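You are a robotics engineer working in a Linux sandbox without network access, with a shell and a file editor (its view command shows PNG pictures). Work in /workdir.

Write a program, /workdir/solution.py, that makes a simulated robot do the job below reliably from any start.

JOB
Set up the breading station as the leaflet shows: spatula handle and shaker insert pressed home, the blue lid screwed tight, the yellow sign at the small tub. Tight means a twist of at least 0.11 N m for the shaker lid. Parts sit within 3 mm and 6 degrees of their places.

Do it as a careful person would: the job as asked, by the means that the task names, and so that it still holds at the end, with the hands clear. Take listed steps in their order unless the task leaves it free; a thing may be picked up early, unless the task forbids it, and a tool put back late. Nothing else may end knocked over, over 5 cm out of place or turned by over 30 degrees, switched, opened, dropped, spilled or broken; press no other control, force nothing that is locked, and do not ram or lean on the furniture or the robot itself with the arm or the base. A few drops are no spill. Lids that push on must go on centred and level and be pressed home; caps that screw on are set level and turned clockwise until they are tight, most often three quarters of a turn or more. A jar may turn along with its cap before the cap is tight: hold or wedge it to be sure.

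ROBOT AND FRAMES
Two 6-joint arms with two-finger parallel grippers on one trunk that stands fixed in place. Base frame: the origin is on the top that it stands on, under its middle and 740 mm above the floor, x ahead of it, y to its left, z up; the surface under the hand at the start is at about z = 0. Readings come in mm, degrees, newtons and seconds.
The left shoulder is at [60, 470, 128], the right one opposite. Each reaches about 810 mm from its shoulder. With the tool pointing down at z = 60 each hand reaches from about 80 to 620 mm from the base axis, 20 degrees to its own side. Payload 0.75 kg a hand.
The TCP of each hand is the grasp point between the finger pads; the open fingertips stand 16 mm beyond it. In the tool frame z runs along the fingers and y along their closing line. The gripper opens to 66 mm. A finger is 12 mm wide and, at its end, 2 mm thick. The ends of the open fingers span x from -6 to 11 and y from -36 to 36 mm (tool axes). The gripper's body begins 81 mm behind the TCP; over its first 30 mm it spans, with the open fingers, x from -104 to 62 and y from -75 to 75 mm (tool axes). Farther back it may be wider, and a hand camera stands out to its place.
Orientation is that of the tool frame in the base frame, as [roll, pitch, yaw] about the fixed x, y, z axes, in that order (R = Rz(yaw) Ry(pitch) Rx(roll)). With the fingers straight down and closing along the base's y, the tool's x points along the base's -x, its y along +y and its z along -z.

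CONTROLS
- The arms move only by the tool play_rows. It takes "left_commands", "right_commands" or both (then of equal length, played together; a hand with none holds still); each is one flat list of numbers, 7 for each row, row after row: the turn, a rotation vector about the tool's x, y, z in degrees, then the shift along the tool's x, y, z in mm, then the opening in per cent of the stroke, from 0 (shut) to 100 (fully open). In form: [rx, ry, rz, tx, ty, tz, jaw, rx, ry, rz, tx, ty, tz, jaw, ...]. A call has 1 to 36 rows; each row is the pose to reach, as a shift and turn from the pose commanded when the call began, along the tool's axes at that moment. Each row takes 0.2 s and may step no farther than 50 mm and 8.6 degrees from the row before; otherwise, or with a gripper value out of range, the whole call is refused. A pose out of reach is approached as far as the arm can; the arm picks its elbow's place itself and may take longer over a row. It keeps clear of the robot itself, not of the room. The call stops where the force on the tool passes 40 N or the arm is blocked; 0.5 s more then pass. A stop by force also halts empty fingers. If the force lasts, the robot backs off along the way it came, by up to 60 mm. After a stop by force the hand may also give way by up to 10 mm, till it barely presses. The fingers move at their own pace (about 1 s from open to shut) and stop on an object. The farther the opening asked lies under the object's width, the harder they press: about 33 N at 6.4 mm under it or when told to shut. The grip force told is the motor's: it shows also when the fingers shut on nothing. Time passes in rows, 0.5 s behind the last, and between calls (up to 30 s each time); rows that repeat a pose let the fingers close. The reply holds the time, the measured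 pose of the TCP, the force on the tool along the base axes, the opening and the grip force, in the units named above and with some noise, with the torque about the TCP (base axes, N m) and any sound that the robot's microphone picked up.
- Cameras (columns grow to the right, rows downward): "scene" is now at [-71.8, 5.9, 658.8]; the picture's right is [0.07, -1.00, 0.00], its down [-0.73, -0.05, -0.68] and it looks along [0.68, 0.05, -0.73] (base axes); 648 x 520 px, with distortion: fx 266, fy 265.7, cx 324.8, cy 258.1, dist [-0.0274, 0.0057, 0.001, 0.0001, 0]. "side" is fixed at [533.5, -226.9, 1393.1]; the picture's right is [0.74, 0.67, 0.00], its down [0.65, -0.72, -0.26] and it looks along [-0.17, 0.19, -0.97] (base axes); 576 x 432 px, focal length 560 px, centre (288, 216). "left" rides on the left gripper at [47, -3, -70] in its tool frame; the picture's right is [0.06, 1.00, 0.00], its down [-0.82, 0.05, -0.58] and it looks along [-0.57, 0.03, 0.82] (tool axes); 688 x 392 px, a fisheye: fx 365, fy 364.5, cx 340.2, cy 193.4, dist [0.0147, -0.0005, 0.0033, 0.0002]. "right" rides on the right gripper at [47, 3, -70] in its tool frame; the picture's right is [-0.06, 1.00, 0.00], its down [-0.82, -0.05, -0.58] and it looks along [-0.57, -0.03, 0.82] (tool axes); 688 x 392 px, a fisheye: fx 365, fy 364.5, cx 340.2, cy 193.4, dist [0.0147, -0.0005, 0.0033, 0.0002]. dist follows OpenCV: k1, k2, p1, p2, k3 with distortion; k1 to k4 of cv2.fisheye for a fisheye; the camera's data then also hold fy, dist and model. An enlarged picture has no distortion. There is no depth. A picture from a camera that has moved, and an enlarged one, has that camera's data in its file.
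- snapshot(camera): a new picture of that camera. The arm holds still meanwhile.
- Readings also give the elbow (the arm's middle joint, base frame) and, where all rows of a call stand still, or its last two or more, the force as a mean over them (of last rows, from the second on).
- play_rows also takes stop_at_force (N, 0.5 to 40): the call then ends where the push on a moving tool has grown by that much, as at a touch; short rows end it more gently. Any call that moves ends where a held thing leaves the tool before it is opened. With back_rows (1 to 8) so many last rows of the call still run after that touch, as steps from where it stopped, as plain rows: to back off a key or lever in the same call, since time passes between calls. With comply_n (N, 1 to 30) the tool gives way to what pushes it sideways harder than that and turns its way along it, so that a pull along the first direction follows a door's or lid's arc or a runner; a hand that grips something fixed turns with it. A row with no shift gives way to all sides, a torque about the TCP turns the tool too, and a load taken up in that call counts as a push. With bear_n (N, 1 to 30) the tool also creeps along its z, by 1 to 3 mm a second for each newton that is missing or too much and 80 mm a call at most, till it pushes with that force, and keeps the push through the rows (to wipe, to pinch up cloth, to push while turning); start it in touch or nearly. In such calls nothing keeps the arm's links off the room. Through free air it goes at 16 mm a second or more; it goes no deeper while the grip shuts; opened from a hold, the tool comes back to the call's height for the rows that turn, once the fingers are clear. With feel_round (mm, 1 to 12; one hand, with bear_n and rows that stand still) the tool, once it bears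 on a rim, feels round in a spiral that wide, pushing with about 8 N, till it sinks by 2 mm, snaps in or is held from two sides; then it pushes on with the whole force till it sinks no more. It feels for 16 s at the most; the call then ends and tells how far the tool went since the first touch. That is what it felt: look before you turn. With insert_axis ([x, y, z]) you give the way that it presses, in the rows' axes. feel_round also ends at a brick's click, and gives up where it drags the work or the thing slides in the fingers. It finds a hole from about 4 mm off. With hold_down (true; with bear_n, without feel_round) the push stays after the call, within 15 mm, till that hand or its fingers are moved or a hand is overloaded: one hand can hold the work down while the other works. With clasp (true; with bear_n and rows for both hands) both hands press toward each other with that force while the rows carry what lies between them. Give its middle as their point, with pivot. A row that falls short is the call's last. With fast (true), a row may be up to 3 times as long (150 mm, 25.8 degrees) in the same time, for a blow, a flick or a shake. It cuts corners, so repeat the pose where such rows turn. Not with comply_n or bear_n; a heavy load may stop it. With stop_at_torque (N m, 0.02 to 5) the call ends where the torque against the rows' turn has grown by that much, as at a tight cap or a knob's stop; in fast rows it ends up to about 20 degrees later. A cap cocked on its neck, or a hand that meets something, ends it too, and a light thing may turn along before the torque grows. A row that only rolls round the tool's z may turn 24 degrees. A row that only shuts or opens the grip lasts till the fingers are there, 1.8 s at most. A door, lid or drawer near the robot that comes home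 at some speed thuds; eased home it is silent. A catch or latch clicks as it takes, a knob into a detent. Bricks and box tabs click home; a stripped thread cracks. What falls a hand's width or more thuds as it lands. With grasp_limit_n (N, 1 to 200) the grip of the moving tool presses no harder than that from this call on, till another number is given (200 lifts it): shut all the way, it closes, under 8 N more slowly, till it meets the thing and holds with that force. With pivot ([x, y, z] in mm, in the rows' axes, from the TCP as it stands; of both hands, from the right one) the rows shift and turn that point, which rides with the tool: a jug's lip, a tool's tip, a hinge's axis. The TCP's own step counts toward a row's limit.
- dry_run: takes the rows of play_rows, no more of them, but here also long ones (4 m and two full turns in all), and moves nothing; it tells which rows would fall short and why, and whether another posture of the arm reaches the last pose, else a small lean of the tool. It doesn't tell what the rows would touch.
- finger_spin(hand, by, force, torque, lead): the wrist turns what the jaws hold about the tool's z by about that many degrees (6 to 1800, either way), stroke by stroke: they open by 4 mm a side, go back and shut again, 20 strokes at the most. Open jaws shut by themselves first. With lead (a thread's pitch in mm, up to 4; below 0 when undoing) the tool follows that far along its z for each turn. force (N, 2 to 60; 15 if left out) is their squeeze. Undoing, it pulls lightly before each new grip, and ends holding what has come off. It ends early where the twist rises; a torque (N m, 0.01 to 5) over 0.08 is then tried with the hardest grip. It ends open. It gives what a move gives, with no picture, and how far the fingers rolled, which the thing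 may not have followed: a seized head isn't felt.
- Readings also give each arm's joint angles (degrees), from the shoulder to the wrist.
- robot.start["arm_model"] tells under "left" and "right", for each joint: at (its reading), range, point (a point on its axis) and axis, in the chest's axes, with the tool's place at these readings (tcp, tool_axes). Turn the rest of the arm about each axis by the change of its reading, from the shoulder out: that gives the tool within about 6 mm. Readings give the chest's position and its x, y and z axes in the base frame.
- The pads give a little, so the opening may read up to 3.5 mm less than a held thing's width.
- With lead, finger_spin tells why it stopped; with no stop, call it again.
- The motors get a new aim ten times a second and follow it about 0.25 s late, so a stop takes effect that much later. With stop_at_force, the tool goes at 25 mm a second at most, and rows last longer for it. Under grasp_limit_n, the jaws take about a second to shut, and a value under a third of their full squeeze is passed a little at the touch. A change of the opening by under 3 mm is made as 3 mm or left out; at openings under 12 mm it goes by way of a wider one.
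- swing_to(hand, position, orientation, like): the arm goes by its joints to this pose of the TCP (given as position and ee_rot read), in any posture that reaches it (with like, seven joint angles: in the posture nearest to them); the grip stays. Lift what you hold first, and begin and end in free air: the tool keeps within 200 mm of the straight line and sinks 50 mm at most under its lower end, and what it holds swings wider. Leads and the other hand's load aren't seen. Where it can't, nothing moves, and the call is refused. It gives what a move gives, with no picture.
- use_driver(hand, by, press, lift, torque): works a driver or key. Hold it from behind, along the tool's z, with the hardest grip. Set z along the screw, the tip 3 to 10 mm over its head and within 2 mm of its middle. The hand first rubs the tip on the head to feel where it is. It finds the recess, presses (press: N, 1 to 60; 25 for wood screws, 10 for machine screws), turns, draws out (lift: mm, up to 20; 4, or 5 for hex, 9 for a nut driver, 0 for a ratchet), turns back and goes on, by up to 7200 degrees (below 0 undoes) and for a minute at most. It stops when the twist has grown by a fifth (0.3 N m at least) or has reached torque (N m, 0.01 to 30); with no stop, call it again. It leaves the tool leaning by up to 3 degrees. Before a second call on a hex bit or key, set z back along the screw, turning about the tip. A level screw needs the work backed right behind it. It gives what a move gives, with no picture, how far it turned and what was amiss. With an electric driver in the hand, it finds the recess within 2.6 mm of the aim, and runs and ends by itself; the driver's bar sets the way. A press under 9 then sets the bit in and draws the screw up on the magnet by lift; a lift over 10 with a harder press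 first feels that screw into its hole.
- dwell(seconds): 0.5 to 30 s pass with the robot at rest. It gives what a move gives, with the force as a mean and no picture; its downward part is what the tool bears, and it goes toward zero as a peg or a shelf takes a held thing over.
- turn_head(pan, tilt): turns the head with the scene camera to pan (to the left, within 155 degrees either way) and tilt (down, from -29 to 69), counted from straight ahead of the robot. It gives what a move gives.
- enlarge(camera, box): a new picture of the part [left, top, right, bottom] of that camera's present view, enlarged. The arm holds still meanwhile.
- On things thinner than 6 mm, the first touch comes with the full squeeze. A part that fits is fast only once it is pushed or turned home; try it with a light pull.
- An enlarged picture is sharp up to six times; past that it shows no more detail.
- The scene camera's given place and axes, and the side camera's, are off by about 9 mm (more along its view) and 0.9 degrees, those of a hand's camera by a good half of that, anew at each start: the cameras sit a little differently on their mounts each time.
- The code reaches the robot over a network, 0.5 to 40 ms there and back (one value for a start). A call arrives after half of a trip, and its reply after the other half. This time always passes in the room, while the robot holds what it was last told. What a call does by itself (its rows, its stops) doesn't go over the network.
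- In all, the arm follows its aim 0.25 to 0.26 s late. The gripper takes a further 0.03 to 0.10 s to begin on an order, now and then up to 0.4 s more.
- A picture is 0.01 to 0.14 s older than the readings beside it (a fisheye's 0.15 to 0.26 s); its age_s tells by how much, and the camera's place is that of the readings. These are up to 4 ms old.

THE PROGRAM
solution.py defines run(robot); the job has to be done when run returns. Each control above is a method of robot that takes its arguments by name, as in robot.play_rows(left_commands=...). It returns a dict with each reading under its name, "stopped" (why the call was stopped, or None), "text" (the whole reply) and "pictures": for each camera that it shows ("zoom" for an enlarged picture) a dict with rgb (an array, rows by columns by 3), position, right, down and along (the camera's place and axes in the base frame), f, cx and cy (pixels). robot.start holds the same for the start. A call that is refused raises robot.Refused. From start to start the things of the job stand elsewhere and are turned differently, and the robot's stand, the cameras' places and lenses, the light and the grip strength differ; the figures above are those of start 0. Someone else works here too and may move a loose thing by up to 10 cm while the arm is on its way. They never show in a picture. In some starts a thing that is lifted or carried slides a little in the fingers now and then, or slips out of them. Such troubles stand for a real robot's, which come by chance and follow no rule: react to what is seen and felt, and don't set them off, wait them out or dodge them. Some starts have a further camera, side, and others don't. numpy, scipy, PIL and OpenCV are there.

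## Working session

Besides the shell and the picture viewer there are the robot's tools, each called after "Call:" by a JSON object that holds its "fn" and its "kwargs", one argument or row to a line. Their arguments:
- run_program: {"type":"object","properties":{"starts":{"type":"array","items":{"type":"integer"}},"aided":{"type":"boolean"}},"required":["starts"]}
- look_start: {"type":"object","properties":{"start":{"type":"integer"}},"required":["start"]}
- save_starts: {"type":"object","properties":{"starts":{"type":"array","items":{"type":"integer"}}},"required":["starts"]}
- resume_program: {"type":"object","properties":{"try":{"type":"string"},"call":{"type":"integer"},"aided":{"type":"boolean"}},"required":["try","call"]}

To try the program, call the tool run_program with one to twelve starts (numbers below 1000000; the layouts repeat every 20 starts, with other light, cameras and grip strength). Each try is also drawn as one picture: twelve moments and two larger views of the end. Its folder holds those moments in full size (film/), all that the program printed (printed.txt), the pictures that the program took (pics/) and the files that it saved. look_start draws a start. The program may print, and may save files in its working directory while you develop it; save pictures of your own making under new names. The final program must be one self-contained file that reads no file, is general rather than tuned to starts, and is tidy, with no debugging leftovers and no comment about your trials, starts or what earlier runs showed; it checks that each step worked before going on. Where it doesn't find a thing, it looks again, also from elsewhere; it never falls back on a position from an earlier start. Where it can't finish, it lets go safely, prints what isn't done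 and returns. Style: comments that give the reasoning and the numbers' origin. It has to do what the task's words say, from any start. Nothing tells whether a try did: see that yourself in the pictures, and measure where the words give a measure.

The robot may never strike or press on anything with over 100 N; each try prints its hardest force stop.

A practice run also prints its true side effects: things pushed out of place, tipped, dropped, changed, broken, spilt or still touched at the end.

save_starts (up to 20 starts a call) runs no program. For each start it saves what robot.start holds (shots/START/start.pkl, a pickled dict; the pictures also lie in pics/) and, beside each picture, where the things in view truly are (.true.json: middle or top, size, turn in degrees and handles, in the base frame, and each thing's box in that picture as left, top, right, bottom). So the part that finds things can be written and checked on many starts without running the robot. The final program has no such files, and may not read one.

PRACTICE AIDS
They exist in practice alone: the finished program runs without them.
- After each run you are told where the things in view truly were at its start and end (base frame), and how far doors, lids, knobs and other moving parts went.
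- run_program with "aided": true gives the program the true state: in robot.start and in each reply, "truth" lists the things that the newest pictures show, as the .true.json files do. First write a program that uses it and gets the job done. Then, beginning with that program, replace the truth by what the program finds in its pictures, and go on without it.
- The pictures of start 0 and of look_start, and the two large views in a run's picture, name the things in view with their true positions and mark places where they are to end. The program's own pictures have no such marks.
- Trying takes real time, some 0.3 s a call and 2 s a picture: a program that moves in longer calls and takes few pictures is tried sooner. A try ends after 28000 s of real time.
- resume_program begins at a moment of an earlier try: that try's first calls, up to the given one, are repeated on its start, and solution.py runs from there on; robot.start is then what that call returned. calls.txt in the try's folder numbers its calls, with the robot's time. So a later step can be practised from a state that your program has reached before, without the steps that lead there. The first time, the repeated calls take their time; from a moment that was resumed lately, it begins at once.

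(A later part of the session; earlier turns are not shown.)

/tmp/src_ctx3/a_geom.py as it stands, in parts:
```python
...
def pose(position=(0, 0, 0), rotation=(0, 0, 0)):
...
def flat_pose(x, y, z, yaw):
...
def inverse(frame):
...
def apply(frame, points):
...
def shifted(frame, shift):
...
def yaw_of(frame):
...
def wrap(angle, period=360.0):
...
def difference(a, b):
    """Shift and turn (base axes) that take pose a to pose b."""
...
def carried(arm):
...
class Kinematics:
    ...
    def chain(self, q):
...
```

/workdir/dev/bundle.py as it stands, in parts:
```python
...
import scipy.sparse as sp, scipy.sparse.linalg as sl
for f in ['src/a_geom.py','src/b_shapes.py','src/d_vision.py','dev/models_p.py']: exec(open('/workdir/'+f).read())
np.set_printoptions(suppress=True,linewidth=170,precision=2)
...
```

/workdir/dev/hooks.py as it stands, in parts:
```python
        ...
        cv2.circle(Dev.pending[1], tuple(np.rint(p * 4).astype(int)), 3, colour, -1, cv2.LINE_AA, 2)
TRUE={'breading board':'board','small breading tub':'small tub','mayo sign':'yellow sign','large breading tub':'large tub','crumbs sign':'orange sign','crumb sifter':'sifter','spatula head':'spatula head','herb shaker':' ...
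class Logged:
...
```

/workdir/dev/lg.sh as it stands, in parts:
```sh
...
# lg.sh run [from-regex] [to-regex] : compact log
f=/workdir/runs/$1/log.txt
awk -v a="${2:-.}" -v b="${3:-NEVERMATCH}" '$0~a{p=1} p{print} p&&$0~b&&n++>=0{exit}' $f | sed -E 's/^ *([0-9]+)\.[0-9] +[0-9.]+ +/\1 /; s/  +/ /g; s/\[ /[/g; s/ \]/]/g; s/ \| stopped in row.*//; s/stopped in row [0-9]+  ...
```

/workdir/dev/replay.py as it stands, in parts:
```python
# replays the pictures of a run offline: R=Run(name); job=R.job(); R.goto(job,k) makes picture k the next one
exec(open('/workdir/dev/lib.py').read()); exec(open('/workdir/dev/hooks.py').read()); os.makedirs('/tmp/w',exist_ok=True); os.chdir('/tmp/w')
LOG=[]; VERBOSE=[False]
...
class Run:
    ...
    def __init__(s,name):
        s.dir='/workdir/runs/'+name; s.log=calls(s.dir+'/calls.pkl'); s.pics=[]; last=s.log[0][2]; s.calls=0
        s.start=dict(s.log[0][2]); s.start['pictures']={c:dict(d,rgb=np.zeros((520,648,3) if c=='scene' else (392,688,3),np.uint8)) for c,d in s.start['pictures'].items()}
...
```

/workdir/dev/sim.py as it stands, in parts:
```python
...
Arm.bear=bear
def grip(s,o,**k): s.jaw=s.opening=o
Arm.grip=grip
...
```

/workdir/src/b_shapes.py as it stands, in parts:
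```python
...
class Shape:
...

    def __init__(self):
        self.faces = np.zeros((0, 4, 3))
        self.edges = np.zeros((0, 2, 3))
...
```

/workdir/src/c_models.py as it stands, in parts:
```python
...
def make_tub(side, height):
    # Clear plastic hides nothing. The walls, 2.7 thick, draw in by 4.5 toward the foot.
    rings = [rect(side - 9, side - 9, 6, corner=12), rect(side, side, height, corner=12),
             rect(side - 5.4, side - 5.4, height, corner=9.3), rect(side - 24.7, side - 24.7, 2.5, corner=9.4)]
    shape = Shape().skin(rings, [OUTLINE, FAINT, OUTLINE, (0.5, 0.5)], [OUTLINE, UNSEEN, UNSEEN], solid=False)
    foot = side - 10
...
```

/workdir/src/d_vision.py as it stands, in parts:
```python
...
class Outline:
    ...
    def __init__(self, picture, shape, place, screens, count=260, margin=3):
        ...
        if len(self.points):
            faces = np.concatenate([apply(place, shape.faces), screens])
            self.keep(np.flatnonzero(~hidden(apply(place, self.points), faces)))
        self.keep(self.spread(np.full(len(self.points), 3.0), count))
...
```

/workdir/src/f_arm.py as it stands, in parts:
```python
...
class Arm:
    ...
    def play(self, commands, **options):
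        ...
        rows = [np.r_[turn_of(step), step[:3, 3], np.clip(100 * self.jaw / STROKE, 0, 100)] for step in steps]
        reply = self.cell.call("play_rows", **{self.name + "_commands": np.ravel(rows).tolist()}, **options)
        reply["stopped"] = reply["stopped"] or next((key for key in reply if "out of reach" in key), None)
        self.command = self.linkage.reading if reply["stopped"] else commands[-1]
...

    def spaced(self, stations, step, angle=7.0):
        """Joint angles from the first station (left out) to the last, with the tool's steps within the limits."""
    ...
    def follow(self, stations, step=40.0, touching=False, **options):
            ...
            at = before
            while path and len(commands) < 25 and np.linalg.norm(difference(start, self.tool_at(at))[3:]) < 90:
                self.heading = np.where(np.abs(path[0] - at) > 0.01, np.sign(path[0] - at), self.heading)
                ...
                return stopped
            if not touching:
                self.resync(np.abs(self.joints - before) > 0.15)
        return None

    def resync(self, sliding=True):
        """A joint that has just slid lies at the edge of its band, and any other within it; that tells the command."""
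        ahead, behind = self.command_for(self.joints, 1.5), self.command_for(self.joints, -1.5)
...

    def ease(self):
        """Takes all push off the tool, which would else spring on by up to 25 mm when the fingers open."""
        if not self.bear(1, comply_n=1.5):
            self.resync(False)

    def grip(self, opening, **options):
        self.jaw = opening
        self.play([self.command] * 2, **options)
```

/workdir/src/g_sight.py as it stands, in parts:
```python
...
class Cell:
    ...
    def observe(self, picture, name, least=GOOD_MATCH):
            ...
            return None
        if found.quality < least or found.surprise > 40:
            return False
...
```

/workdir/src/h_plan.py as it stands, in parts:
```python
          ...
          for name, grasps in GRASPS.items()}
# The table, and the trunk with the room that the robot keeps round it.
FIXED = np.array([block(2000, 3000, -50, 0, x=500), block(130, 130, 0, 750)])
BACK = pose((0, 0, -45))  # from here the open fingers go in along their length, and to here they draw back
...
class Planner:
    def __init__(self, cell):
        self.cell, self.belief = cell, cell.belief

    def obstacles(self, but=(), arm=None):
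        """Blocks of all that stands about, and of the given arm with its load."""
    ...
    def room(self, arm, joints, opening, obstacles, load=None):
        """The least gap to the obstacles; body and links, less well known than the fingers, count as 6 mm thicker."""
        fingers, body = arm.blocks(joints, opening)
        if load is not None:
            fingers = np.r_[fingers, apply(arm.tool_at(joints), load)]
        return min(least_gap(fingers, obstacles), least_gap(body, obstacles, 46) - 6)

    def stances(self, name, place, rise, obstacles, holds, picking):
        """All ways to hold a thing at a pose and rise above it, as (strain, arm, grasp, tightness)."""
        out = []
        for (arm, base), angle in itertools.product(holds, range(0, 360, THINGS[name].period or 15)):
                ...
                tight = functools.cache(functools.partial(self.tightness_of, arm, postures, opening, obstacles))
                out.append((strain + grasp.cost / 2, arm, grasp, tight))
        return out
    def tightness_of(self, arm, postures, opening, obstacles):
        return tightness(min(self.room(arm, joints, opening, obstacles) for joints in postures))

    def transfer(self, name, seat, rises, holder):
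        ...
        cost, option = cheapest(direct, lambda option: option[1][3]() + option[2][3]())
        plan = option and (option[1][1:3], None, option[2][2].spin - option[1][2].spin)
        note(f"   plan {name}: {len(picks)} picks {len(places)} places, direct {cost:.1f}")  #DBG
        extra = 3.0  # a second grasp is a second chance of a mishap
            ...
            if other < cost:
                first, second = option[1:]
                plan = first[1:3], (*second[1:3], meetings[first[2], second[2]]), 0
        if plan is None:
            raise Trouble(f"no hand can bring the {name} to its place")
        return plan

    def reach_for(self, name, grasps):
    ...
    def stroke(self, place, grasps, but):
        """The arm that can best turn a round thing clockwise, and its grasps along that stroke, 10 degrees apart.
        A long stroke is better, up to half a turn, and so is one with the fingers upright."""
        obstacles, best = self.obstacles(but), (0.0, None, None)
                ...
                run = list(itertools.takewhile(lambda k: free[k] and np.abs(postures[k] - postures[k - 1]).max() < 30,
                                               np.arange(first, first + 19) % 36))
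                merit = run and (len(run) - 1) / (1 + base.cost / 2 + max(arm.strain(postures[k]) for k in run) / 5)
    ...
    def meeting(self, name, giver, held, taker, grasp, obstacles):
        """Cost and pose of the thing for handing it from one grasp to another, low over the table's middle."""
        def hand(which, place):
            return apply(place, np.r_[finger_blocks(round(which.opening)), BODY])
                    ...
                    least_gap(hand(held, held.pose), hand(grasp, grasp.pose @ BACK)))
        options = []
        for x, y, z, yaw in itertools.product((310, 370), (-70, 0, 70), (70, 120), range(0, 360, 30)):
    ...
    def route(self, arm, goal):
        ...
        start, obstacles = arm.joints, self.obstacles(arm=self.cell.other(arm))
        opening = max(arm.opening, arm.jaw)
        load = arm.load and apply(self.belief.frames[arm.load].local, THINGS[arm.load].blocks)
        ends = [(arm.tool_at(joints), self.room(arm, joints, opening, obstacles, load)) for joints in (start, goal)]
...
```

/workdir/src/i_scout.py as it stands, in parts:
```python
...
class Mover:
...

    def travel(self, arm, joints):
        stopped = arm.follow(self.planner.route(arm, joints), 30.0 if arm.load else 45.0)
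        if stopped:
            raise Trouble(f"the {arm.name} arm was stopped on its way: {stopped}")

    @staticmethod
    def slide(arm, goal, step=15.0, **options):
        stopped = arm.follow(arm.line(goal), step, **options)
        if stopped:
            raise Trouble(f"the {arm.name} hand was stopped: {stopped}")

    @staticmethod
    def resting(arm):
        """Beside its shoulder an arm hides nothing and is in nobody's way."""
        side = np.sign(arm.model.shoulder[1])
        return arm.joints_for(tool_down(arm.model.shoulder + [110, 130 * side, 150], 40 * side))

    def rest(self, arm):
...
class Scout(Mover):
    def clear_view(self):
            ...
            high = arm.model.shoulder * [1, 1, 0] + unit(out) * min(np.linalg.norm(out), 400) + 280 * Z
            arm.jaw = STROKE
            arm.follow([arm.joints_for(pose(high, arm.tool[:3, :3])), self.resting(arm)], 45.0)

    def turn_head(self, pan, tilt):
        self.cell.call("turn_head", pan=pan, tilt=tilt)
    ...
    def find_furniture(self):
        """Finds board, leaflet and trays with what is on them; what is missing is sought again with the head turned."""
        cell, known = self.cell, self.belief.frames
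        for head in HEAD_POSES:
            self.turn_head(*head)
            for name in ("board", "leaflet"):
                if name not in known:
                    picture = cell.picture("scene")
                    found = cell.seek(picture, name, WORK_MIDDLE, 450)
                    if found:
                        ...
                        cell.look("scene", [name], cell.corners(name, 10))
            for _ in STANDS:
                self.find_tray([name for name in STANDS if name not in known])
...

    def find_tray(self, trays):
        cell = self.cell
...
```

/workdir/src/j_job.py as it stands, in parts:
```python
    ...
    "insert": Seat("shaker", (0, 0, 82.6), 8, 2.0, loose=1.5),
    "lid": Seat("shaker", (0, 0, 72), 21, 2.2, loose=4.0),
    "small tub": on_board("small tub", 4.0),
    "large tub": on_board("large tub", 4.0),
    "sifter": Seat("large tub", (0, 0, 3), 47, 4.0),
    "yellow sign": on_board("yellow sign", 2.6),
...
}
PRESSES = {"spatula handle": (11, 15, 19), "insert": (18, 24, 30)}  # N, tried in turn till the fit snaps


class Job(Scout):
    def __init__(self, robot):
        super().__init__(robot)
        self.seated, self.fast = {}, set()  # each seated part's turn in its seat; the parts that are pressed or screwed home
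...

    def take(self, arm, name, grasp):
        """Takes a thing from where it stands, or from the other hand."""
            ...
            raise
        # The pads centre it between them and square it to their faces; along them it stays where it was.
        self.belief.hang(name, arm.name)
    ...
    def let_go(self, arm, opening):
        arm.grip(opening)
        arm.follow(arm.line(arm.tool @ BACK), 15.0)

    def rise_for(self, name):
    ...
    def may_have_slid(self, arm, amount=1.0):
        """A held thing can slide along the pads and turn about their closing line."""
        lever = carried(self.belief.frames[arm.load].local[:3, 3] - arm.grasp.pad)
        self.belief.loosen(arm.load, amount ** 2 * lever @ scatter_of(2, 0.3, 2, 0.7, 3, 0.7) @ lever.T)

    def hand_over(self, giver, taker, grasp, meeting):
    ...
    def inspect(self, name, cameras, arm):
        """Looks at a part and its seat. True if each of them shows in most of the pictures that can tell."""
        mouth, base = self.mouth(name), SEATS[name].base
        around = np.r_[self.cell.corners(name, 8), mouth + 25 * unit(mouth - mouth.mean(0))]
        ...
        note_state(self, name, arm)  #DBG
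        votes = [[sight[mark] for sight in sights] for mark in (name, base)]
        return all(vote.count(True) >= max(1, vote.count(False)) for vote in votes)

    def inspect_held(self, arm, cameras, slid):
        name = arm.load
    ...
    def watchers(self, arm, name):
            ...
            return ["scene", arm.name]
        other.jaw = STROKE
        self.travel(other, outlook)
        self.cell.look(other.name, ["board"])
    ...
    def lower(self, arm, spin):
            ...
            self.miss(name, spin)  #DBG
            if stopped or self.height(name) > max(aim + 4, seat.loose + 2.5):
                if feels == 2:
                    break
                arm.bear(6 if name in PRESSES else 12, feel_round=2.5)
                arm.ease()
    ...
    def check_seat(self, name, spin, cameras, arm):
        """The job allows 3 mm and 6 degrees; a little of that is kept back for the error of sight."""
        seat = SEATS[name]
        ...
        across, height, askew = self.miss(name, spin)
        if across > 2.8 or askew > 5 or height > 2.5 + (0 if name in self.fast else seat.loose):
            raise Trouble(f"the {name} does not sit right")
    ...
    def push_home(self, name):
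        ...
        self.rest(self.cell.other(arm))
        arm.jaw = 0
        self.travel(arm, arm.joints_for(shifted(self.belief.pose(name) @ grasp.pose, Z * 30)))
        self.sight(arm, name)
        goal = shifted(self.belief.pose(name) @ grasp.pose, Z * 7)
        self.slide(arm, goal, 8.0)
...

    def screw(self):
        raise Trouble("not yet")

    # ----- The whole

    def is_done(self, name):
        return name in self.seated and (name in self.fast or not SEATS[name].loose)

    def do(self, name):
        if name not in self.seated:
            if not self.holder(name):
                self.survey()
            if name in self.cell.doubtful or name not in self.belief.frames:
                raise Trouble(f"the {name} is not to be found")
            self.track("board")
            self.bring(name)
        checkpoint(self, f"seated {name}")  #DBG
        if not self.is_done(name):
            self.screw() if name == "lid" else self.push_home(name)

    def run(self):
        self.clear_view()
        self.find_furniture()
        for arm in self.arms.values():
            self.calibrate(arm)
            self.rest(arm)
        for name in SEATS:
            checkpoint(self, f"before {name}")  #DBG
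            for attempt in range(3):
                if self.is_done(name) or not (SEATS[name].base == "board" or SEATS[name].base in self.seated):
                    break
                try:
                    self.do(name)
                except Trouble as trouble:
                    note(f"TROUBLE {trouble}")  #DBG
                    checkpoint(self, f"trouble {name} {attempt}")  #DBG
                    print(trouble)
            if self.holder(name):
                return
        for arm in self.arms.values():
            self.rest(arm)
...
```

```bash
cd /workdir && python3 - <<'E'
import sys; sys.path.insert(0,'dev')
from sub import *
# --- shapes: milky tubs
sub('src/b_shapes.py','''    def __init__(self):
        self.faces = np.zeros((0, 4, 3))''','''    def __init__(self, milky=False):
        self.milky = milky  # its own far edges show through it, but those of other things do not
        self.faces = np.zeros((0, 4, 3))''')
sub('src/d_vision.py','''            faces = np.concatenate([apply(place, shape.faces), screens])
''','''            faces = screens if shape.milky else np.concatenate([apply(place, shape.faces), screens])
''')
sub('src/c_models.py','''    # Clear plastic hides nothing. The walls, 2.7 thick, draw in by 4.5 toward the foot.''','''    # The walls, 2.7 thick, draw in by 4.5 toward the foot.''')
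sub('src/c_models.py','''Shape().skin(rings, [OUTLINE, FAINT, OUTLINE, (0.5, 0.5)], [OUTLINE, UNSEEN, UNSEEN], solid=False)''','''Shape(milky=True).skin(rings, [OUTLINE, FAINT, OUTLINE, (0.5, 0.5)], [OUTLINE, UNSEEN, UNSEEN])''')
sub('src/g_sight.py','if found.quality < least or found.surprise > 40:','if found.merit < least - 0.01 or found.surprise > 40:')
# --- arm
cut('src/f_arm.py','''        reply["stopped"] = reply["stopped"] or''','''    def spaced(''','''        stopped = reply["stopped"] or next((key for key in reply if "out of reach" in key), None)
        # After a stop the motors just hold the arm where it is.
        self.command = self.command_for(self.joints, 0.0) if stopped else commands[-1]
        self.cell.check_loads()
        return stopped

''')
sub('src/f_arm.py','''[3:]) < 90:''','''[3:]) < 125:''')
sub('src/f_arm.py','''            if not touching:
                self.resync(''','''            if not touching:
                # In free air the tool ends within 8 mm of its aim 99 times in 100.
                if np.linalg.norm(difference(self.tool_at(at), self.tool)[:3]) > 10:
                    self.ease()
                    return "it lags"
                self.resync(''')
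cut('src/f_arm.py','''    def ease(self):''','''    def grip(''','''    def ease(self):
        """Takes all push off the tool, which would else spring on by up to 25 mm when the fingers open.
        The robot does that itself at a stop, so the hand creeps down to the lightest touch."""
        down = np.linalg.solve(self.linkage.true.jacobian(self.joints), np.r_[-Z, 0, 0, 0])
        before = self.joints
        if not self.play([self.command + down * way for way in np.arange(1, 9) * 0.8], stop_at_force=0.5):
            self.heading = np.sign(down)
            self.resync((self.joints - before) * self.heading > 0.15)

''')
# --- planner
sub('src/h_plan.py','''# The table, and the trunk with the room that the robot keeps round it.
FIXED''','''# The table and the trunk.
FIXED''')
sub('src/h_plan.py','''        self.cell, self.belief = cell, cell.belief
''','''        self.cell, self.belief = cell, cell.belief
        self.tried = []  # (thing, arm, tool's pose) of earlier plans; a step that is tried again is tried another way
''')
sub('src/h_plan.py','''        """The least gap to the obstacles; body and links, less well known than the fingers, count as 6 mm thicker."""
        fingers, body = arm.blocks(joints, opening)
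        if load is not None:
            fingers = np.r_[fingers, apply(arm.tool_at(joints), load)]
        return min(least_gap(fingers, obstacles), least_gap(body, obstacles, 46) - 6)
''','''        """The least gap to the obstacles; body and links, less well known than the fingers, count as 6 mm thicker.
        As dry runs tell, the robot also keeps its forearms 135 mm from a line 240 mm long across its trunk."""
        fingers, body = arm.blocks(joints, opening)
        if load is not None:
            fingers = np.r_[fingers, apply(arm.tool_at(joints), load)]
        forearm = np.linspace(*arm.model.chain(joints - arm.linkage.zeros)[1][2:4], 8)
        aloof = np.hypot(forearm[:, 0], np.maximum(np.abs(forearm[:, 1]) - 120, 0)).min() - 138
        return min(least_gap(fingers, obstacles), least_gap(body, obstacles, 46) - 6, aloof)
''')
sub('src/h_plan.py','''                out.append((strain + grasp.cost / 2, arm, grasp, tight))''','''                again = sum((thing, hand) == (name, arm) and np.abs(difference(tool, other)).max() < 20 for thing, hand, other in self.tried)
                out.append((strain + grasp.cost / 2 + 1.5 * again, arm, grasp, tight))''')
sub('src/h_plan.py','''        return tightness(min(self.room(arm, joints, opening, obstacles) for joints in postures))''','''        return tightness(min(self.room(arm, *state, obstacles) for state in zip(postures, (opening, STROKE, opening))))''')
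sub('src/h_plan.py','''        plan = option and (option[1][1:3], None, option[2][2].spin - option[1][2].spin)
''','''        chosen, meeting = option, None
''')
sub('src/h_plan.py','''                first, second = option[1:]
                plan = first[1:3], (*second[1:3], meetings[first[2], second[2]]), 0
        if plan is None:
            raise Trouble(f"no hand can bring the {name} to its place")
        return plan
''','''                chosen, meeting = option, meetings[option[1][2], option[2][2]]
        if chosen is None:
            raise Trouble(f"no hand can bring the {name} to its place")
        first, second = (stance[1:3] for stance in chosen[1:])
        self.tried += [(name, arm, place @ grasp.pose) for (arm, grasp), place in ((first, self.belief.pose(name)), (second, seat))]
        return (first, None, second[1].spin - first[1].spin) if meeting is None else (first, (*second, meeting), 0)
''')
cut('src/h_plan.py','''        def hand(which, place):''','''        options = []''','''        def hand(which, back=False):
            return apply(which.pose @ BACK if back else which.pose, np.r_[finger_blocks(round(STROKE if back else which.opening)), BODY])

        apart = least_gap(hand(held), hand(grasp))
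        if apart >= 4:
            apart = min(apart, least_gap(hand(held, True), hand(grasp)), least_gap(hand(held), hand(grasp, True)))
        if apart < 4:
            return np.inf, None
''')
sub('src/h_plan.py','''        opening = max(arm.opening, arm.jaw)
''','''        opening = arm.opening if arm.load else STROKE
''')
sub('src/h_plan.py','A long stroke is better, up to half a turn,','A long stroke is better, up to what one call holds,')
sub('src/h_plan.py','np.arange(first, first + 19) % 36','np.arange(first, first + 13) % 36')
# --- scout
cut('src/i_scout.py','''    def travel(self''','''    @staticmethod
    def resting''','''    def travel(self, arm, joints):
        """Takes an arm somewhere, with open fingers unless they hold something. If it is stopped it tries once more."""
        for _ in range(2):
            stations = self.planner.route(arm, joints)
            arm.jaw = arm.jaw if arm.load else STROKE
            stopped = arm.follow(stations, 30.0 if arm.load else 45.0)
            if not stopped:
                return
        raise Trouble(f"the {arm.name} arm was stopped on its way: {stopped}")

    @staticmethod
    def slide(arm, goal, step=15.0):
        stopped = arm.follow(arm.line(goal), step) and arm.follow(arm.line(goal), step)
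        if stopped:
            raise Trouble(f"the {arm.name} hand was stopped: {stopped}")

''')
sub('src/i_scout.py','''            arm.jaw = STROKE
            arm.follow([arm.joints_for(pose(high, arm.tool[:3, :3])), self.resting(arm)], 45.0)''','''            arm.jaw = STROKE
            for joints in (arm.joints_for(pose(high, arm.tool[:3, :3])), self.resting(arm)):
                if arm.follow([joints], 45.0):
                    arm.follow([joints], 45.0)''')
cut('src/i_scout.py','''                if name not in known:
                    picture = cell.picture("scene")''','''            for _ in STANDS:''','''                if name not in known:
                    self.locate(name, WORK_MIDDLE, 450)
''')
sub('src/i_scout.py','''        cell, known = self.cell, self.belief.frames
        for head''','''        known = self.belief.frames
        for head''')
sub('src/i_scout.py','''    def find_tray(self, trays):''','''    def locate(self, name, middle, radius):
        """Seeks board or leaflet in the whole picture, and takes its pose from an enlarged one. True if it is found."""
        cell = self.cell
        best = cell.seek(cell.picture("scene"), name, middle, radius)
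        if best:
            picture = cell.picture("scene", apply(best[1], THINGS[name].corners * 1.15))
            best = max((cell.try_at(picture, name, best[1], slack, slack / 2.7) for slack in (4, 9)), key=lambda fit: fit[0])
            if best[0] > GOOD_MATCH:
                cell.enter(picture, name, best[1])
                return True
        return False

    def find_tray(self, trays):''')
# --- job
sub('src/j_job.py','''"lid": Seat("shaker", (0, 0, 72), 21, 2.2, loose=4.0)''','''"lid": Seat("shaker", (0, 0, 72.4), 21, 2.2, loose=6.0)''')
sub('src/j_job.py','''Seat("large tub", (0, 0, 3), 47, 4.0)''','''Seat("large tub", (0, 0, 4.2), 46, 4.0)''')
cut('src/j_job.py','''    def take(self, arm''','''        # The pads centre it''','''    def reach_in(self, arm, name, grasp, place):
        """Comes near a thing, looks at it and shuts the fingers on it. place() tells its pose as it is then known."""
        self.travel(arm, arm.joints_for(place() @ grasp.pose @ BACK))
        self.sight(arm, name)
        if grasp.opening < STROKE:
            arm.grip(grasp.opening)
        goal = place() @ grasp.pose
        try:
            stopped = arm.follow([arm.joints_for(goal @ pose(Z * -short)) for short in (36, 18, 0)], 15.0, touching=True)
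            if stopped or np.linalg.norm(difference(arm.tool, goal)[:3]) > 8:
                arm.ease()
                raise Trouble(f"the {arm.name} hand met something on its way to the {name}")
            arm.resync()
            self.close_on(arm, name, grasp, goal)
        except Trouble:
            self.let_go(arm, grasp.opening)
            raise

    def take(self, arm, name, grasp):
        """Takes a thing from where it stands, or from the other hand."""
        self.reach_in(arm, name, grasp, lambda: self.belief.pose(name))
''')
sub('src/j_job.py','''        arm.grip(opening)
        arm.follow(arm.line(arm.tool @ BACK), 15.0)
''','''        arm.grip(opening)
        self.slide(arm, arm.tool @ BACK)
''')
sub('src/j_job.py','''        """A held thing can slide along the pads and turn about their closing line."""
        lever = carried(self.belief.frames[arm.load].local[:3, 3] - arm.grasp.pad)
        self.belief.loosen(arm.load, amount ** 2 * lever @ scatter_of(2, 0.3, 2, 0.7, 3, 0.7) @ lever.T)
''','''        """A held thing can slide along the pads and turn about their closing line; a tub that is held by a wall also droops."""
        lever = carried(self.belief.frames[arm.load].local[:3, 3] - arm.grasp.pad)
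        droop = 2.0 if THINGS[arm.load].shape.milky else 0.7
        self.belief.loosen(arm.load, amount ** 2 * lever @ scatter_of(2, 0.3, 2, droop, 3, droop) @ lever.T)
''')
sub('src/j_job.py','''        other.jaw = STROKE
''','')
sub('src/j_job.py','seat.loose + 2.5):','seat.loose + max(2.5, seat.depth / 8)):')
sub('src/j_job.py','''        """The job allows 3 mm and 6 degrees; a little of that is kept back for the error of sight."""''','''        """The job allows 3 mm and 6 degrees. A part that is all the way down is held closer than that across by its seat."""''')
sub('src/j_job.py','if across > 2.8 or','if across > 5 or')
sub('src/j_job.py','''        arm.jaw = 0
        self.travel(arm, arm.joints_for(shifted(self.belief.pose(name) @ grasp.pose, Z * 30)))
''','''        self.travel(arm, arm.joints_for(shifted(self.belief.pose(name) @ grasp.pose, Z * 30)))
        arm.grip(0)
''')
cut('src/j_job.py','''    def screw(self):''','''    # ----- The whole''','''    def screw(self):
        """The shaker stands too far off for upright fingers, so the hand swings round the lid's axis, stroke by stroke.
        The square holder keeps the shaker from turning along. The lid is tight when two strokes in a row end on the twist."""
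        def axis():
            return pose(self.belief.pose("lid")[:3, 3])

        arm, stroke = self.planner.stroke(axis(), LID_TURNS, ["lid", "insert", "shaker"])
        self.rest(self.cell.other(arm))
        self.reach_in(arm, "lid", stroke[0], axis)
        turned, stiff = 0.0, False
        while True:
            start, middle = arm.tool, axis()
            stations = [arm.joints_for(shifted(middle, -Z * (0.5 + LEAD * k / 36)) @ grasp.pose) for k, grasp in enumerate(stroke)]
            stopped = arm.follow(stations[1:], 6.0 if stiff else 11.0, touching=True, stop_at_torque=TWISTS[stiff])
            went = -difference(start, arm.tool)[5]
            if not stopped:
                arm.ease()
            tight, stiff, turned = stiff and "torque" in str(stopped) and went < 30, "torque" in str(stopped), turned + went
            arm.grip(STROKE)
            self.belief.frames["lid"].local[2, 3] -= np.clip(LEAD * went / 360, 0, max(self.height("lid"), 0))
            self.belief.loosen("lid", scatter_of(0, 0, 0.7, 0, 0, 0))
            seen = self.watch_lid(arm)
            note(f"   screw went {went:.0f} {stopped} height {self.height('lid'):.1f} seen {seen}")  #DBG
            # It takes a turn and a half; after two and a half it is only spinning.
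            if tight or not seen or turned > 900 or (stopped and not stiff):
                break
            back = stroke[min(int(went / 10), len(stroke) - 1)::-1] if went > 0 else stroke[:1]
            try:
                if arm.follow([arm.joints_for(axis() @ grasp.pose) for grasp in back], 14.0):
                    raise Trouble(f"the {arm.name} hand met something beside the lid")
                self.close_on(arm, "lid", stroke[0], axis() @ stroke[0].pose)
            except Trouble:
                self.let_go(arm, STROKE)
                raise
        self.let_go(arm, STROKE)
        if not tight or self.height("lid") > SEATS["lid"].loose / 2:
            raise Trouble("the lid is not screwed down tight")
        self.fast.add("lid")

    def watch_lid(self, arm):
        self.track("board")
        self.belief.loosen("shaker", scatter_of(0.4, 0.4, 0, 0.3, 0.3, 0.7))
        return self.inspect("lid", ["scene", arm.name], arm)

''')
sub('src/j_job.py','''tried in turn till the fit snaps
''','''tried in turn till the fit snaps
LID_TURNS = [Grasp([0, 0, 15], Y, 49.2, 8, lean, abs(lean) / 30) for lean in leans(48, 6)]
LEAD = 4.0  # mm that the lid sinks in a turn
# N m at which a stroke stops, and the slow one that checks it: well over the 0.11 asked, and under the 0.33 at which the pads slip.
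TWISTS = (0.16, 0.2)
''')
cut('src/j_job.py','''        """Looks at a part and its seat.''','''        mouth, base''','''        """Looks at a part and its seat. True if the part shows in most of the pictures that can tell, and its base in one."""
''')
cut('src/j_job.py','''        votes = [[sight''','''    def inspect_held''','''        part, under = ([sight[mark] for sight in sights] for mark in (name, base))
        return part.count(True) >= max(1, part.count(False)) and (True in under or False not in under)

''')
E
sed -i 's/^def close_on(s,arm,name,grasp,goal).*/&\nJob.screw=lambda s:s.fast.add("lid")/' dev/sim.py
cat > dev/t14.py <<'E'
exec(open('/workdir/dev/sim.py').read().split("if __name__")[0])
import collections,re
D=pickle.load(open('/workdir/runs/018_start0/dry.pkl','rb'))
job=Job(Fake(pickle.load(open('/workdir/shots/0/start.pkl','rb'))))
D=[d for d in D if d[4]=='every row is in reach' or re.match(r"\w+ hand would fall short: row 3 \(row 3: the arm would meet the robot's body",d[4])]
bad=np.array(['body' in d[4] for d in D])
g=np.array([job.planner.room(job.arms[d[0]],d[2],66,FIXED[1:]) for d in D]); print(np.sort(g[bad])[::-1][:8].round(),(g[~bad]<1).sum())
E
python3 dev/t14.py; (python3 dev/sim.py 0 3 9 13 15 > /tmp/a.txt &  python3 dev/sim.py 17 10 12 1 11 > /tmp/b.txt; wait); cat /tmp/a.txt /tmp/b.txt
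```

```text
[40. 40. 18. 13. -1. -2. -3. -3.] 14
0 48s rows 1514 a head inf/3.7 handle 5.1/4.3 shaker 0.3 insert 3.8 lid 1.9 ll tub 0.0 ge tub 0.0! sifter 0.7 w sign 0.0 e sign 0.5 []
3 44s rows 1471 a head inf/3.7 handle 6.2/4.3 shaker 0.3 insert 3.8 lid 1.8 ll tub 0.1 ge tub 0.0! sifter 0.8 w sign 0.6 e sign 1.1 []
9 26s rows 1479 a head 0.8 handle 1.5 shaker 0.1 insert 2.1 lid 1.7 ll tub 0.5 ge tub 0.7 sifter 0.0 w sign 0.0 e sign 3.9 []
13 26s rows 1490 a head 1.6 handle 2.2 shaker 0.2 insert 3.0 lid 1.3 ll tub 0.1 ge tub 0.2 sifter 0.1 w sign 0.0 e sign 1.8 []
15 19s rows 1457 a head 1.5 handle 2.3 shaker 0.2 insert 2.9 lid 2.0 ll tub 0.0 ge tub 0.2 sifter 0.1 w sign 0.0 e sign 1.2 []
17 39s rows 1577 a head 0.3 handle 1.2 shaker 0.0 insert 1.2 lid 0.6 ll tub 0.1 ge tub 0.0 sifter 3.4 w sign 0.0 e sign 0.5 []
10 64s rows 1540 a head inf/3.7 handle inf/4.3 shaker 1.2 insert 4.8/inf lid 3.0 ll tub 0.0 ge tub 0.0!! sifter 1.2 w sign 0.0 e sign 0.5 []
12 46s rows 1519 a head inf/3.7 handle inf/4.3 shaker 1.1 insert 5.2/inf lid 2.4 ll tub 0.0 ge tub 0.0! sifter 1.2 w sign 0.0 e sign 0.5 []
1 33s rows 1511 a head inf/3.7 handle 5.3/4.3 shaker 0.4 insert 3.9 lid 1.9 ll tub 0.0 ge tub 0.0! sifter 0.7 w sign 0.0 e sign 0.5 []
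11 22s rows 1471 a head 0.8 handle 1.6 shaker 0.1 insert 2.1 lid 1.0 ll tub 0.3 ge tub 0.3 sifter 0.0 w sign 0.0 e sign 3.9 []
```

```bash
cd /workdir
cat > dev/sum.py <<'E'
exec(open('/workdir/dev/lib.py').read())
import re
def verdict(L):
    tr={}
    for n,k,r in L:
        for t in r.get('truth',[]): tr[TRUE.get(t['name'])]=t
    if 'board' not in tr: return ''
    P=lambda n:flat_pose(*tr[n]['centre'][:2],0,tr[n]['yaw']); out=[]
    want={'spatula head':50,'spatula handle':152,'shaker':58,'insert':101,'lid':97,'small tub':34,'large tub':37,'sifter':45,'yellow sign':33,'orange sign':33}
    for n,s in SEATS.items():
        t=tr[n]; base=s.base; o=(inverse(P(base))@P(n)); d=np.linalg.norm(o[:2,3]-s.local[:2,3]); dz=t['centre'][2]-want[n]
        yaw=abs(wrap(yaw_of(o),360 if n in SIGNS else THINGS[n].period or 1e-3))
        if d>2.5 or abs(dz)>1.5 or yaw>4 or t['tilt']>3: out.append(f"{n}(d{d:.1f} z{dz:.0f} y{yaw:.0f} t{t['tilt']})")
    b0=[t for t in L[0][2]['truth'] if 'board' in t['name']][0]
    return f"board {np.linalg.norm(np.subtract(b0['centre'],tr['board']['centre'])):.0f}mm "+' '.join(out)
for d in sorted(glob.glob(f'/workdir/runs/{sys.argv[1]}*')):
    log=open(d+'/log.txt').read().split('\n'); L=calls(d+'/calls.pkl'); name=''
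    print('==',d.split('/')[-1],log[-2][:13],f"seated {len(set(re.findall('SEATED (.*) fast',chr(10).join(log))))}",verdict(L))
    ev=[]; drops=[]
    for i,l in enumerate(log):
        t=l[:6].strip().split('.')[0]
        if 'CHECKPOINT before' in l: name=l.split('before ')[1].split(' call')[0][-6:]
        if 'TROUBLE' in l or 'Error' in l: ev.append(f"{t} !{l[13:].replace('TROUBLE ','')[:110]}")
        elif 'FIND' in l or 'NOTE' in l: ev.append(f"{t} {l[13:].strip()}")
        elif 'feel_round' in l: ev.append(f"{t} feel {name}")
        elif 'screw went' in l and 'None' not in l: ev.append(f"{t} screw {l.split()[4]}/{l.split()[-3]}")
        elif 'play_rows' in l and re.search('stopped in|out of reach',l) and not re.search('stop_at|feel_',l): ev.append(f"{t} STOP {name} {re.search('(stopped in|out of reach).*',l).group(0)[:90]}")
        elif 'heard' in l and 'snap' not in l: ev.append(f"{t} {name} {l[l.index('heard'):][:50]}")
        elif ' lag ' in l and i and not re.search('stop_at',log[i-1]):
            a=np.array(re.findall(r'-?\d+\.\d*',l.split('lag')[1]),float)
            if np.linalg.norm(a[:3])>9: ev.append(f"{t} lag {name} {a[:3].round().astype(int)}".replace('  ',' '))
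        elif 'slid [' in l:
            a=np.array(re.findall(r'-?\d+\.\d*',l.split('slid [')[1].split(']')[0]),float)
            if (np.abs(a[3:]).max()>7) and not any('slid '+name in e for e in ev): ev.append(f"{t} slid {name} {a.round().astype(int)}")
        elif 'tracked' in l:
            a=np.array(re.findall(r'-?\d+\.\d*',l.split('[')[1]),float)
            if np.abs(a).max()>6: ev.append(f"{t} {l[13:].strip()}")
    print('   '+'; '.join(ev))
E
cat >> dev/hooks.py <<'E'
    if 'truth' in robot.start: robot.snapshot(camera='scene')
E
dev/build.sh
```

```text
2238 solution.py
```

Call:
{"fn": "run_program", "kwargs": {
  "starts": [40,53,112,209,517,1003],
  "aided": true
}}

```text
start 40: the program ran to its end; ended at 735 s after 537 calls; force stops 0; side effects: none; picture: runs/019_start40/film.png
truly, at the start (base frame, mm): breading board middle [373.0, 67.0, 27.0], turned -90.0 degrees; small breading tub middle [270.0, 415.0, 26.0], turned -77.0 degrees; mayo sign middle [287.0, 296.0, 25.0], turned -77.0 degrees; large breading tub middle [433.0, 443.0, 29.0], turned -77.0 degrees; crumbs sign middle [365.0, 314.0, 25.0], turned -77.0 degrees; crumb sifter middle [439.0, -215.0, 33.0], turned -76.0 degrees; spatula head middle [364.0, -344.0, 42.0], turned -76.0 degrees; herb shaker middle [317.0, -225.0, 50.0], turned -76.0 degrees; spatula handle middle [484.0, -322.0, 89.0], turned -76.0 degrees; shaker insert middle [238.0, -251.0, 10.0], turned -76.0 degrees; shaker lid middle [269.0, -346.0, 17.0], turned -76.0 degrees; utensil tray middle [368.0, -279.0, 22.0], turned -76.0 degrees; breading station leaflet middle [623.0, 67.0, 133.0], turned -90.0 degrees; tub tray middle [367.0, 392.0, 7.0], turned -77.0 degrees
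truly, at the end (base frame, mm): breading board middle [373.0, 67.0, 27.0], turned -90.0 degrees; small breading tub middle [355.0, 149.0, 34.0], turned -90.0 degrees; mayo sign middle [271.0, 149.0, 33.0], turned -90.0 degrees; large breading tub middle [353.0, -7.0, 37.0], turned -90.0 degrees; crumbs sign middle [270.0, -7.0, 33.0], turned -90.0 degrees; crumb sifter middle [353.0, -8.0, 45.0], turned -90.0 degrees; spatula head middle [457.0, 152.0, 50.0], turned -90.0 degrees; herb shaker middle [456.0, -7.0, 58.0], turned -90.0 degrees; spatula handle middle [460.0, 152.0, 152.0], turned -89.0 degrees; shaker insert middle [456.0, -7.0, 101.0], turned -167.0 degrees; shaker lid middle [456.0, -7.0, 97.0], turned -16.0 degrees; tub tray middle [366.0, 393.0, 7.0], turned -77.0 degrees
cpu 149 pictures 199

start 53: the program ran to its end; ended at 774 s after 565 calls; force stops 0; side effects: none; picture: runs/019_start53/film.png
truly, at the start (base frame, mm): breading board middle [373.0, 17.0, 27.0], turned -90.0 degrees; small breading tub middle [249.0, 368.0, 26.0], turned -77.0 degrees; mayo sign middle [265.0, 249.0, 25.0], turned -77.0 degrees; large breading tub middle [412.0, 394.0, 29.0], turned -77.0 degrees; crumbs sign middle [343.0, 266.0, 25.0], turned -77.0 degrees; crumb sifter middle [446.0, -232.0, 33.0], turned -78.0 degrees; spatula head middle [365.0, -358.0, 42.0], turned -78.0 degrees; herb shaker middle [324.0, -237.0, 50.0], turned -78.0 degrees; spatula handle middle [487.0, -341.0, 89.0], turned -78.0 degrees; shaker insert middle [244.0, -259.0, 10.0], turned -78.0 degrees; shaker lid middle [271.0, -356.0, 17.0], turned -78.0 degrees; utensil tray middle [372.0, -293.0, 22.0], turned -78.0 degrees; breading station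 leaflet middle [623.0, 17.0, 133.0], turned -90.0 degrees; tub tray middle [347.0, 344.0, 7.0], turned -77.0 degrees
truly, at the end (base frame, mm): breading board middle [373.0, 17.0, 27.0], turned -90.0 degrees; small breading tub middle [355.0, 98.0, 34.0], turned -90.0 degrees; mayo sign middle [271.0, 99.0, 33.0], turned -90.0 degrees; large breading tub middle [355.0, -57.0, 37.0], turned -90.0 degrees; crumbs sign middle [271.0, -56.0, 33.0], turned -90.0 degrees; crumb sifter middle [355.0, -57.0, 45.0], turned -90.0 degrees; spatula head middle [456.0, 102.0, 50.0], turned -90.0 degrees; herb shaker middle [456.0, -57.0, 58.0], turned -90.0 degrees; spatula handle middle [456.0, 102.0, 152.0], turned -90.0 degrees; shaker insert middle [456.0, -57.0, 101.0], turned -124.0 degrees; shaker lid middle [456.0, -57.0, 97.0], turned -90.0 degrees; tub tray middle [347.0, 344.0, 7.0], turned -77.0 degrees
the shaker is not where it was
cpu 146 pictures 212

start 112: the program ran to its end; ended at 805 s after 589 calls; force stops 0; side effects: none; picture: runs/019_start112/film.png
truly, at the start (base frame, mm): breading board middle [373.0, 117.0, 27.0], turned -90.0 degrees; small breading tub middle [250.0, 494.0, 26.0], turned -78.0 degrees; mayo sign middle [265.0, 375.0, 25.0], turned -78.0 degrees; large breading tub middle [414.0, 518.0, 29.0], turned -78.0 degrees; crumbs sign middle [343.0, 391.0, 25.0], turned -78.0 degrees; crumb sifter middle [438.0, -160.0, 33.0], turned -71.0 degrees; spatula head middle [374.0, -296.0, 42.0], turned -71.0 degrees; herb shaker middle [318.0, -181.0, 50.0], turned -71.0 degrees; spatula handle middle [492.0, -263.0, 89.0], turned -71.0 degrees; shaker insert middle [241.0, -213.0, 10.0], turned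 -71.0 degrees; shaker lid middle [280.0, -305.0, 17.0], turned -71.0 degrees; utensil tray middle [372.0, -231.0, 22.0], turned -71.0 degrees; breading station leaflet middle [623.0, 117.0, 133.0], turned -90.0 degrees; tub tray middle [348.0, 468.0, 7.0], turned -78.0 degrees
truly, at the end (base frame, mm): breading board middle [374.0, 118.0, 27.0], turned -90.0 degrees; small breading tub middle [355.0, 199.0, 34.0], turned -90.0 degrees; mayo sign middle [272.0, 200.0, 33.0], turned -90.0 degrees; large breading tub middle [356.0, 44.0, 37.0], turned -90.0 degrees; crumbs sign middle [272.0, 43.0, 33.0], turned -89.0 degrees; crumb sifter middle [356.0, 42.0, 45.0], turned -90.0 degrees; spatula head middle [457.0, 203.0, 50.0], turned -90.0 degrees; herb shaker middle [457.0, 45.0, 58.0], turned -90.0 degrees; spatula handle middle [457.0, 203.0, 152.0], turned -89.0 degrees; shaker insert middle [457.0, 45.0, 101.0], turned -166.0 degrees; shaker lid middle [457.0, 45.0, 97.0], turned -134.0 degrees; tub tray middle [348.0, 468.0, 7.0], turned -78.0 degrees
the sifter does not sit right
cpu 168 pictures 213

start 209: the program ran to its end; ended at 574 s after 374 calls; force stops 0; side effects: breading crumb tub is still touched; picture: runs/019_start209/film.png
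truly, at the start (base frame, mm): breading board middle [373.0, -33.0, 27.0], turned -90.0 degrees; small breading tub middle [242.0, 335.0, 26.0], turned -74.0 degrees; mayo sign middle [264.0, 216.0, 25.0], turned -74.0 degrees; large breading tub middle [403.0, 369.0, 29.0], turned -74.0 degrees; crumbs sign middle [341.0, 238.0, 25.0], turned -74.0 degrees; crumb sifter middle [432.0, -290.0, 33.0], turned -83.0 degrees; spatula head middle [340.0, -409.0, 42.0], turned -83.0 degrees; herb shaker middle [310.0, -284.0, 50.0], turned -83.0 degrees; spatula handle middle [462.0, -402.0, 89.0], turned -83.0 degrees; shaker insert middle [228.0, -299.0, 10.0], turned -83.0 degrees; shaker lid middle [246.0, -398.0, 17.0], turned -83.0 degrees; utensil tray middle [353.0, -345.0, 22.0], turned -83.0 degrees; breading station leaflet middle [634.0, -24.0, 133.0], turned -90.0 degrees; tub tray middle [340.0, 315.0, 7.0], turned -74.0 degrees
truly, at the end (base frame, mm): breading board middle [373.0, -33.0, 27.0], turned -90.0 degrees; small breading tub middle [355.0, 49.0, 34.0], turned -91.0 degrees; mayo sign middle [264.0, 216.0, 25.0], turned -74.0 degrees; large breading tub middle [355.0, -110.0, 84.0], turned -91.0 degrees; crumbs sign middle [337.0, 237.0, 25.0], turned -74.0 degrees; crumb sifter middle [432.0, -290.0, 33.0], turned -83.0 degrees; spatula head middle [457.0, 52.0, 50.0], turned -90.0 degrees; herb shaker middle [389.0, -158.0, 43.0], turned 90.0 degrees; spatula handle middle [457.0, 52.0, 152.0], turned -91.0 degrees; shaker insert middle [228.0, -299.0, 10.0], turned -83.0 degrees; shaker lid middle [246.0, -398.0, 17.0], turned -83.0 degrees; breading station leaflet middle [634.0, -24.0, 133.0], turned -90.0 degrees; utensil tray middle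 [353.0, -345.0, 22.0], turned -83.0 degrees; tub tray middle [341.0, 315.0, 7.0], turned -74.0 degrees
the shaker slipped out of the fingers
no hand can bring the shaker to its place
no hand can bring the shaker to its place
the large tub slipped out of the fingers
the large tub slipped out of the fingers
the large tub has slid too far in the fingers
cpu 147 pictures 163

start 517: the program ran to its end; ended at 763 s after 541 calls; force stops 0; side effects: none; picture: runs/019_start517/film.png
truly, at the start (base frame, mm): breading board middle [336.0, 67.0, 27.0], turned -179.0 degrees; small breading tub middle [286.0, 468.0, 26.0], turned -87.0 degrees; mayo sign middle [283.0, 347.0, 25.0], turned -87.0 degrees; large breading tub middle [451.0, 467.0, 29.0], turned -87.0 degrees; crumbs sign middle [363.0, 352.0, 25.0], turned -87.0 degrees; crumb sifter middle [434.0, -173.0, 33.0], turned -76.0 degrees; spatula head middle [357.0, -302.0, 42.0], turned -76.0 degrees; herb shaker middle [312.0, -182.0, 50.0], turned -76.0 degrees; spatula handle middle [477.0, -281.0, 89.0], turned -76.0 degrees; shaker insert middle [233.0, -206.0, 10.0], turned -76.0 degrees; shaker lid middle [262.0, -302.0, 17.0], turned -76.0 degrees; utensil tray middle [362.0, -237.0, 22.0], turned -76.0 degrees; breading station leaflet middle [623.0, 67.0, 133.0], turned -90.0 degrees; tub tray middle [378.0, 428.0, 7.0], turned -87.0 degrees
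truly, at the end (base frame, mm): breading board middle [337.0, 67.0, 27.0], turned -179.0 degrees; small breading tub middle [418.0, 88.0, 34.0], turned -179.0 degrees; mayo sign middle [416.0, 171.0, 33.0], turned -179.0 degrees; large breading tub middle [261.0, 86.0, 37.0], turned -179.0 degrees; crumbs sign middle [260.0, 168.0, 33.0], turned -179.0 degrees; crumb sifter middle [263.0, 87.0, 45.0], turned -179.0 degrees; spatula head middle [423.0, -14.0, 50.0], turned -179.0 degrees; herb shaker middle [264.0, -17.0, 58.0], turned -180.0 degrees; spatula handle middle [423.0, -14.0, 152.0], turned -178.0 degrees; shaker insert middle [264.0, -17.0, 101.0], turned -76.0 degrees; shaker lid middle [264.0, -17.0, 97.0], turned -41.0 degrees; tub tray middle [377.0, 429.0, 7.0], turned -87.0 degrees
cpu 139 pictures 194

start 1003: the program ran to its end; ended at 865 s after 598 calls; force stops 0; side effects: none; picture: runs/019_start1003/film.png
truly, at the start (base frame, mm): breading board middle [323.0, 117.0, 27.0], turned -90.0 degrees; small breading tub middle [250.0, 534.0, 26.0], turned -95.0 degrees; mayo sign middle [230.0, 415.0, 25.0], turned -95.0 degrees; large breading tub middle [414.0, 510.0, 29.0], turned -95.0 degrees; crumbs sign middle [310.0, 408.0, 25.0], turned -95.0 degrees; crumb sifter middle [392.0, -149.0, 33.0], turned -81.0 degrees; spatula head middle [305.0, -271.0, 42.0], turned -81.0 degrees; herb shaker middle [270.0, -148.0, 50.0], turned -81.0 degrees; spatula handle middle [427.0, -260.0, 89.0], turned -81.0 degrees; shaker insert middle [189.0, -166.0, 10.0], turned -81.0 degrees; shaker lid middle [211.0, -264.0, 17.0], turned -81.0 degrees; utensil tray middle [315.0, -207.0, 22.0], turned -81.0 degrees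; breading station leaflet middle [573.0, 117.0, 133.0], turned -90.0 degrees; tub tray middle [336.0, 482.0, 7.0], turned -95.0 degrees
truly, at the end (base frame, mm): breading board middle [323.0, 117.0, 27.0], turned -90.0 degrees; small breading tub middle [304.0, 200.0, 34.0], turned -90.0 degrees; mayo sign middle [221.0, 200.0, 33.0], turned -90.0 degrees; large breading tub middle [305.0, 43.0, 37.0], turned -90.0 degrees; crumbs sign middle [221.0, 43.0, 33.0], turned -90.0 degrees; crumb sifter middle [303.0, 42.0, 45.0], turned -90.0 degrees; spatula head middle [406.0, 202.0, 50.0], turned -90.0 degrees; herb shaker middle [407.0, 43.0, 58.0], turned -90.0 degrees; spatula handle middle [406.0, 202.0, 152.0], turned -89.0 degrees; shaker insert middle [407.0, 43.0, 101.0], turned -150.0 degrees; shaker lid middle [407.0, 43.0, 97.0], turned -24.0 degrees; tub tray middle [336.0, 482.0, 7.0], turned -95.0 degrees
the insert is not where it was
cpu 191 pictures 222
```

```bash
cd /workdir; python3 dev/sum.py 019
```

```text
== 019_start1003  865.0 190.9  seated 10 board 0mm 
   259 feel shaker; 290 !the insert is not where it was; 290 tracked tub tray [-0.3 -9.5 -1.5]; 290 FIND insert; 302 tracked tub tray [0.5 9.7 1.4]; 302 FIND large tub; 434 feel lid; 570 screw 65/0.6; 586 screw 2/0.3
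== 019_start112  805.0 167.6  seated 10 board 1mm 
   260 feel shaker; 500 screw 66/0.5; 510 screw 1/0.0; 647 !the sifter does not sit right
== 019_start209  572.9 147.1  seated 3 board 0mm shaker(d84.7 z-15 y0 t101) insert(d214.0 z-91 y0 t0) lid(d279.4 z-80 y0 t0) large tub(d2.7 z47 y1 t11) sifter(d195.8 z-12 y8 t0) yellow sign(d167.1 z-8 y16 t0) orange sign(d350.4 z-8 y16 t17)
   141 feel a head; 260 STOP shaker stopped in row 7 (right hand): the held thing left the tool; the commanded pose is now the; 260 !the shaker slipped out of the fingers; 261 FIND shaker; 294 !no hand can bring the shaker to its place; 294 FIND shaker; 318 !no hand can bring the shaker to its place; 318 FIND shaker; 387 FIND shaker; 446 STOP ge tub stopped in row 8 (left hand): the held thing left the tool; the commanded pose is now the ; 446 !the large tub slipped out of the fingers; 447 FIND shaker; 467 FIND large tub; 476 FIND orange sign; 497 STOP ge tub stopped in row 4 (left hand): the held thing left the tool; the commanded pose is now the ; 497 !the large tub slipped out of the fingers; 498 FIND shaker; 537 FIND large tub; 571 lag ge tub [ 1 -1 10]; 572 slid ge tub [ 2  6 -7 -9  1 -1]; 572 !the large tub has slid too far in the fingers
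== 019_start40  734.9 149.2  seated 10 board 0mm spatula handle(d3.0 z0 y1 t2)
   485 screw 63/0.5; 497 screw 2/0.2
== 019_start517  763.0 139.2  seated 10 board 1mm 
   111 lag a head [-2 2 11]; 115 feel a head; 496 screw 63/-0.1; 508 screw 5/-0.0
== 019_start53  773.8 145.6  seated 10 board 0mm 
   208 !the shaker is not where it was; 208 FIND shaker; 521 screw 62/0.0; 530 screw 5/0.1; 706 feel w sign
```

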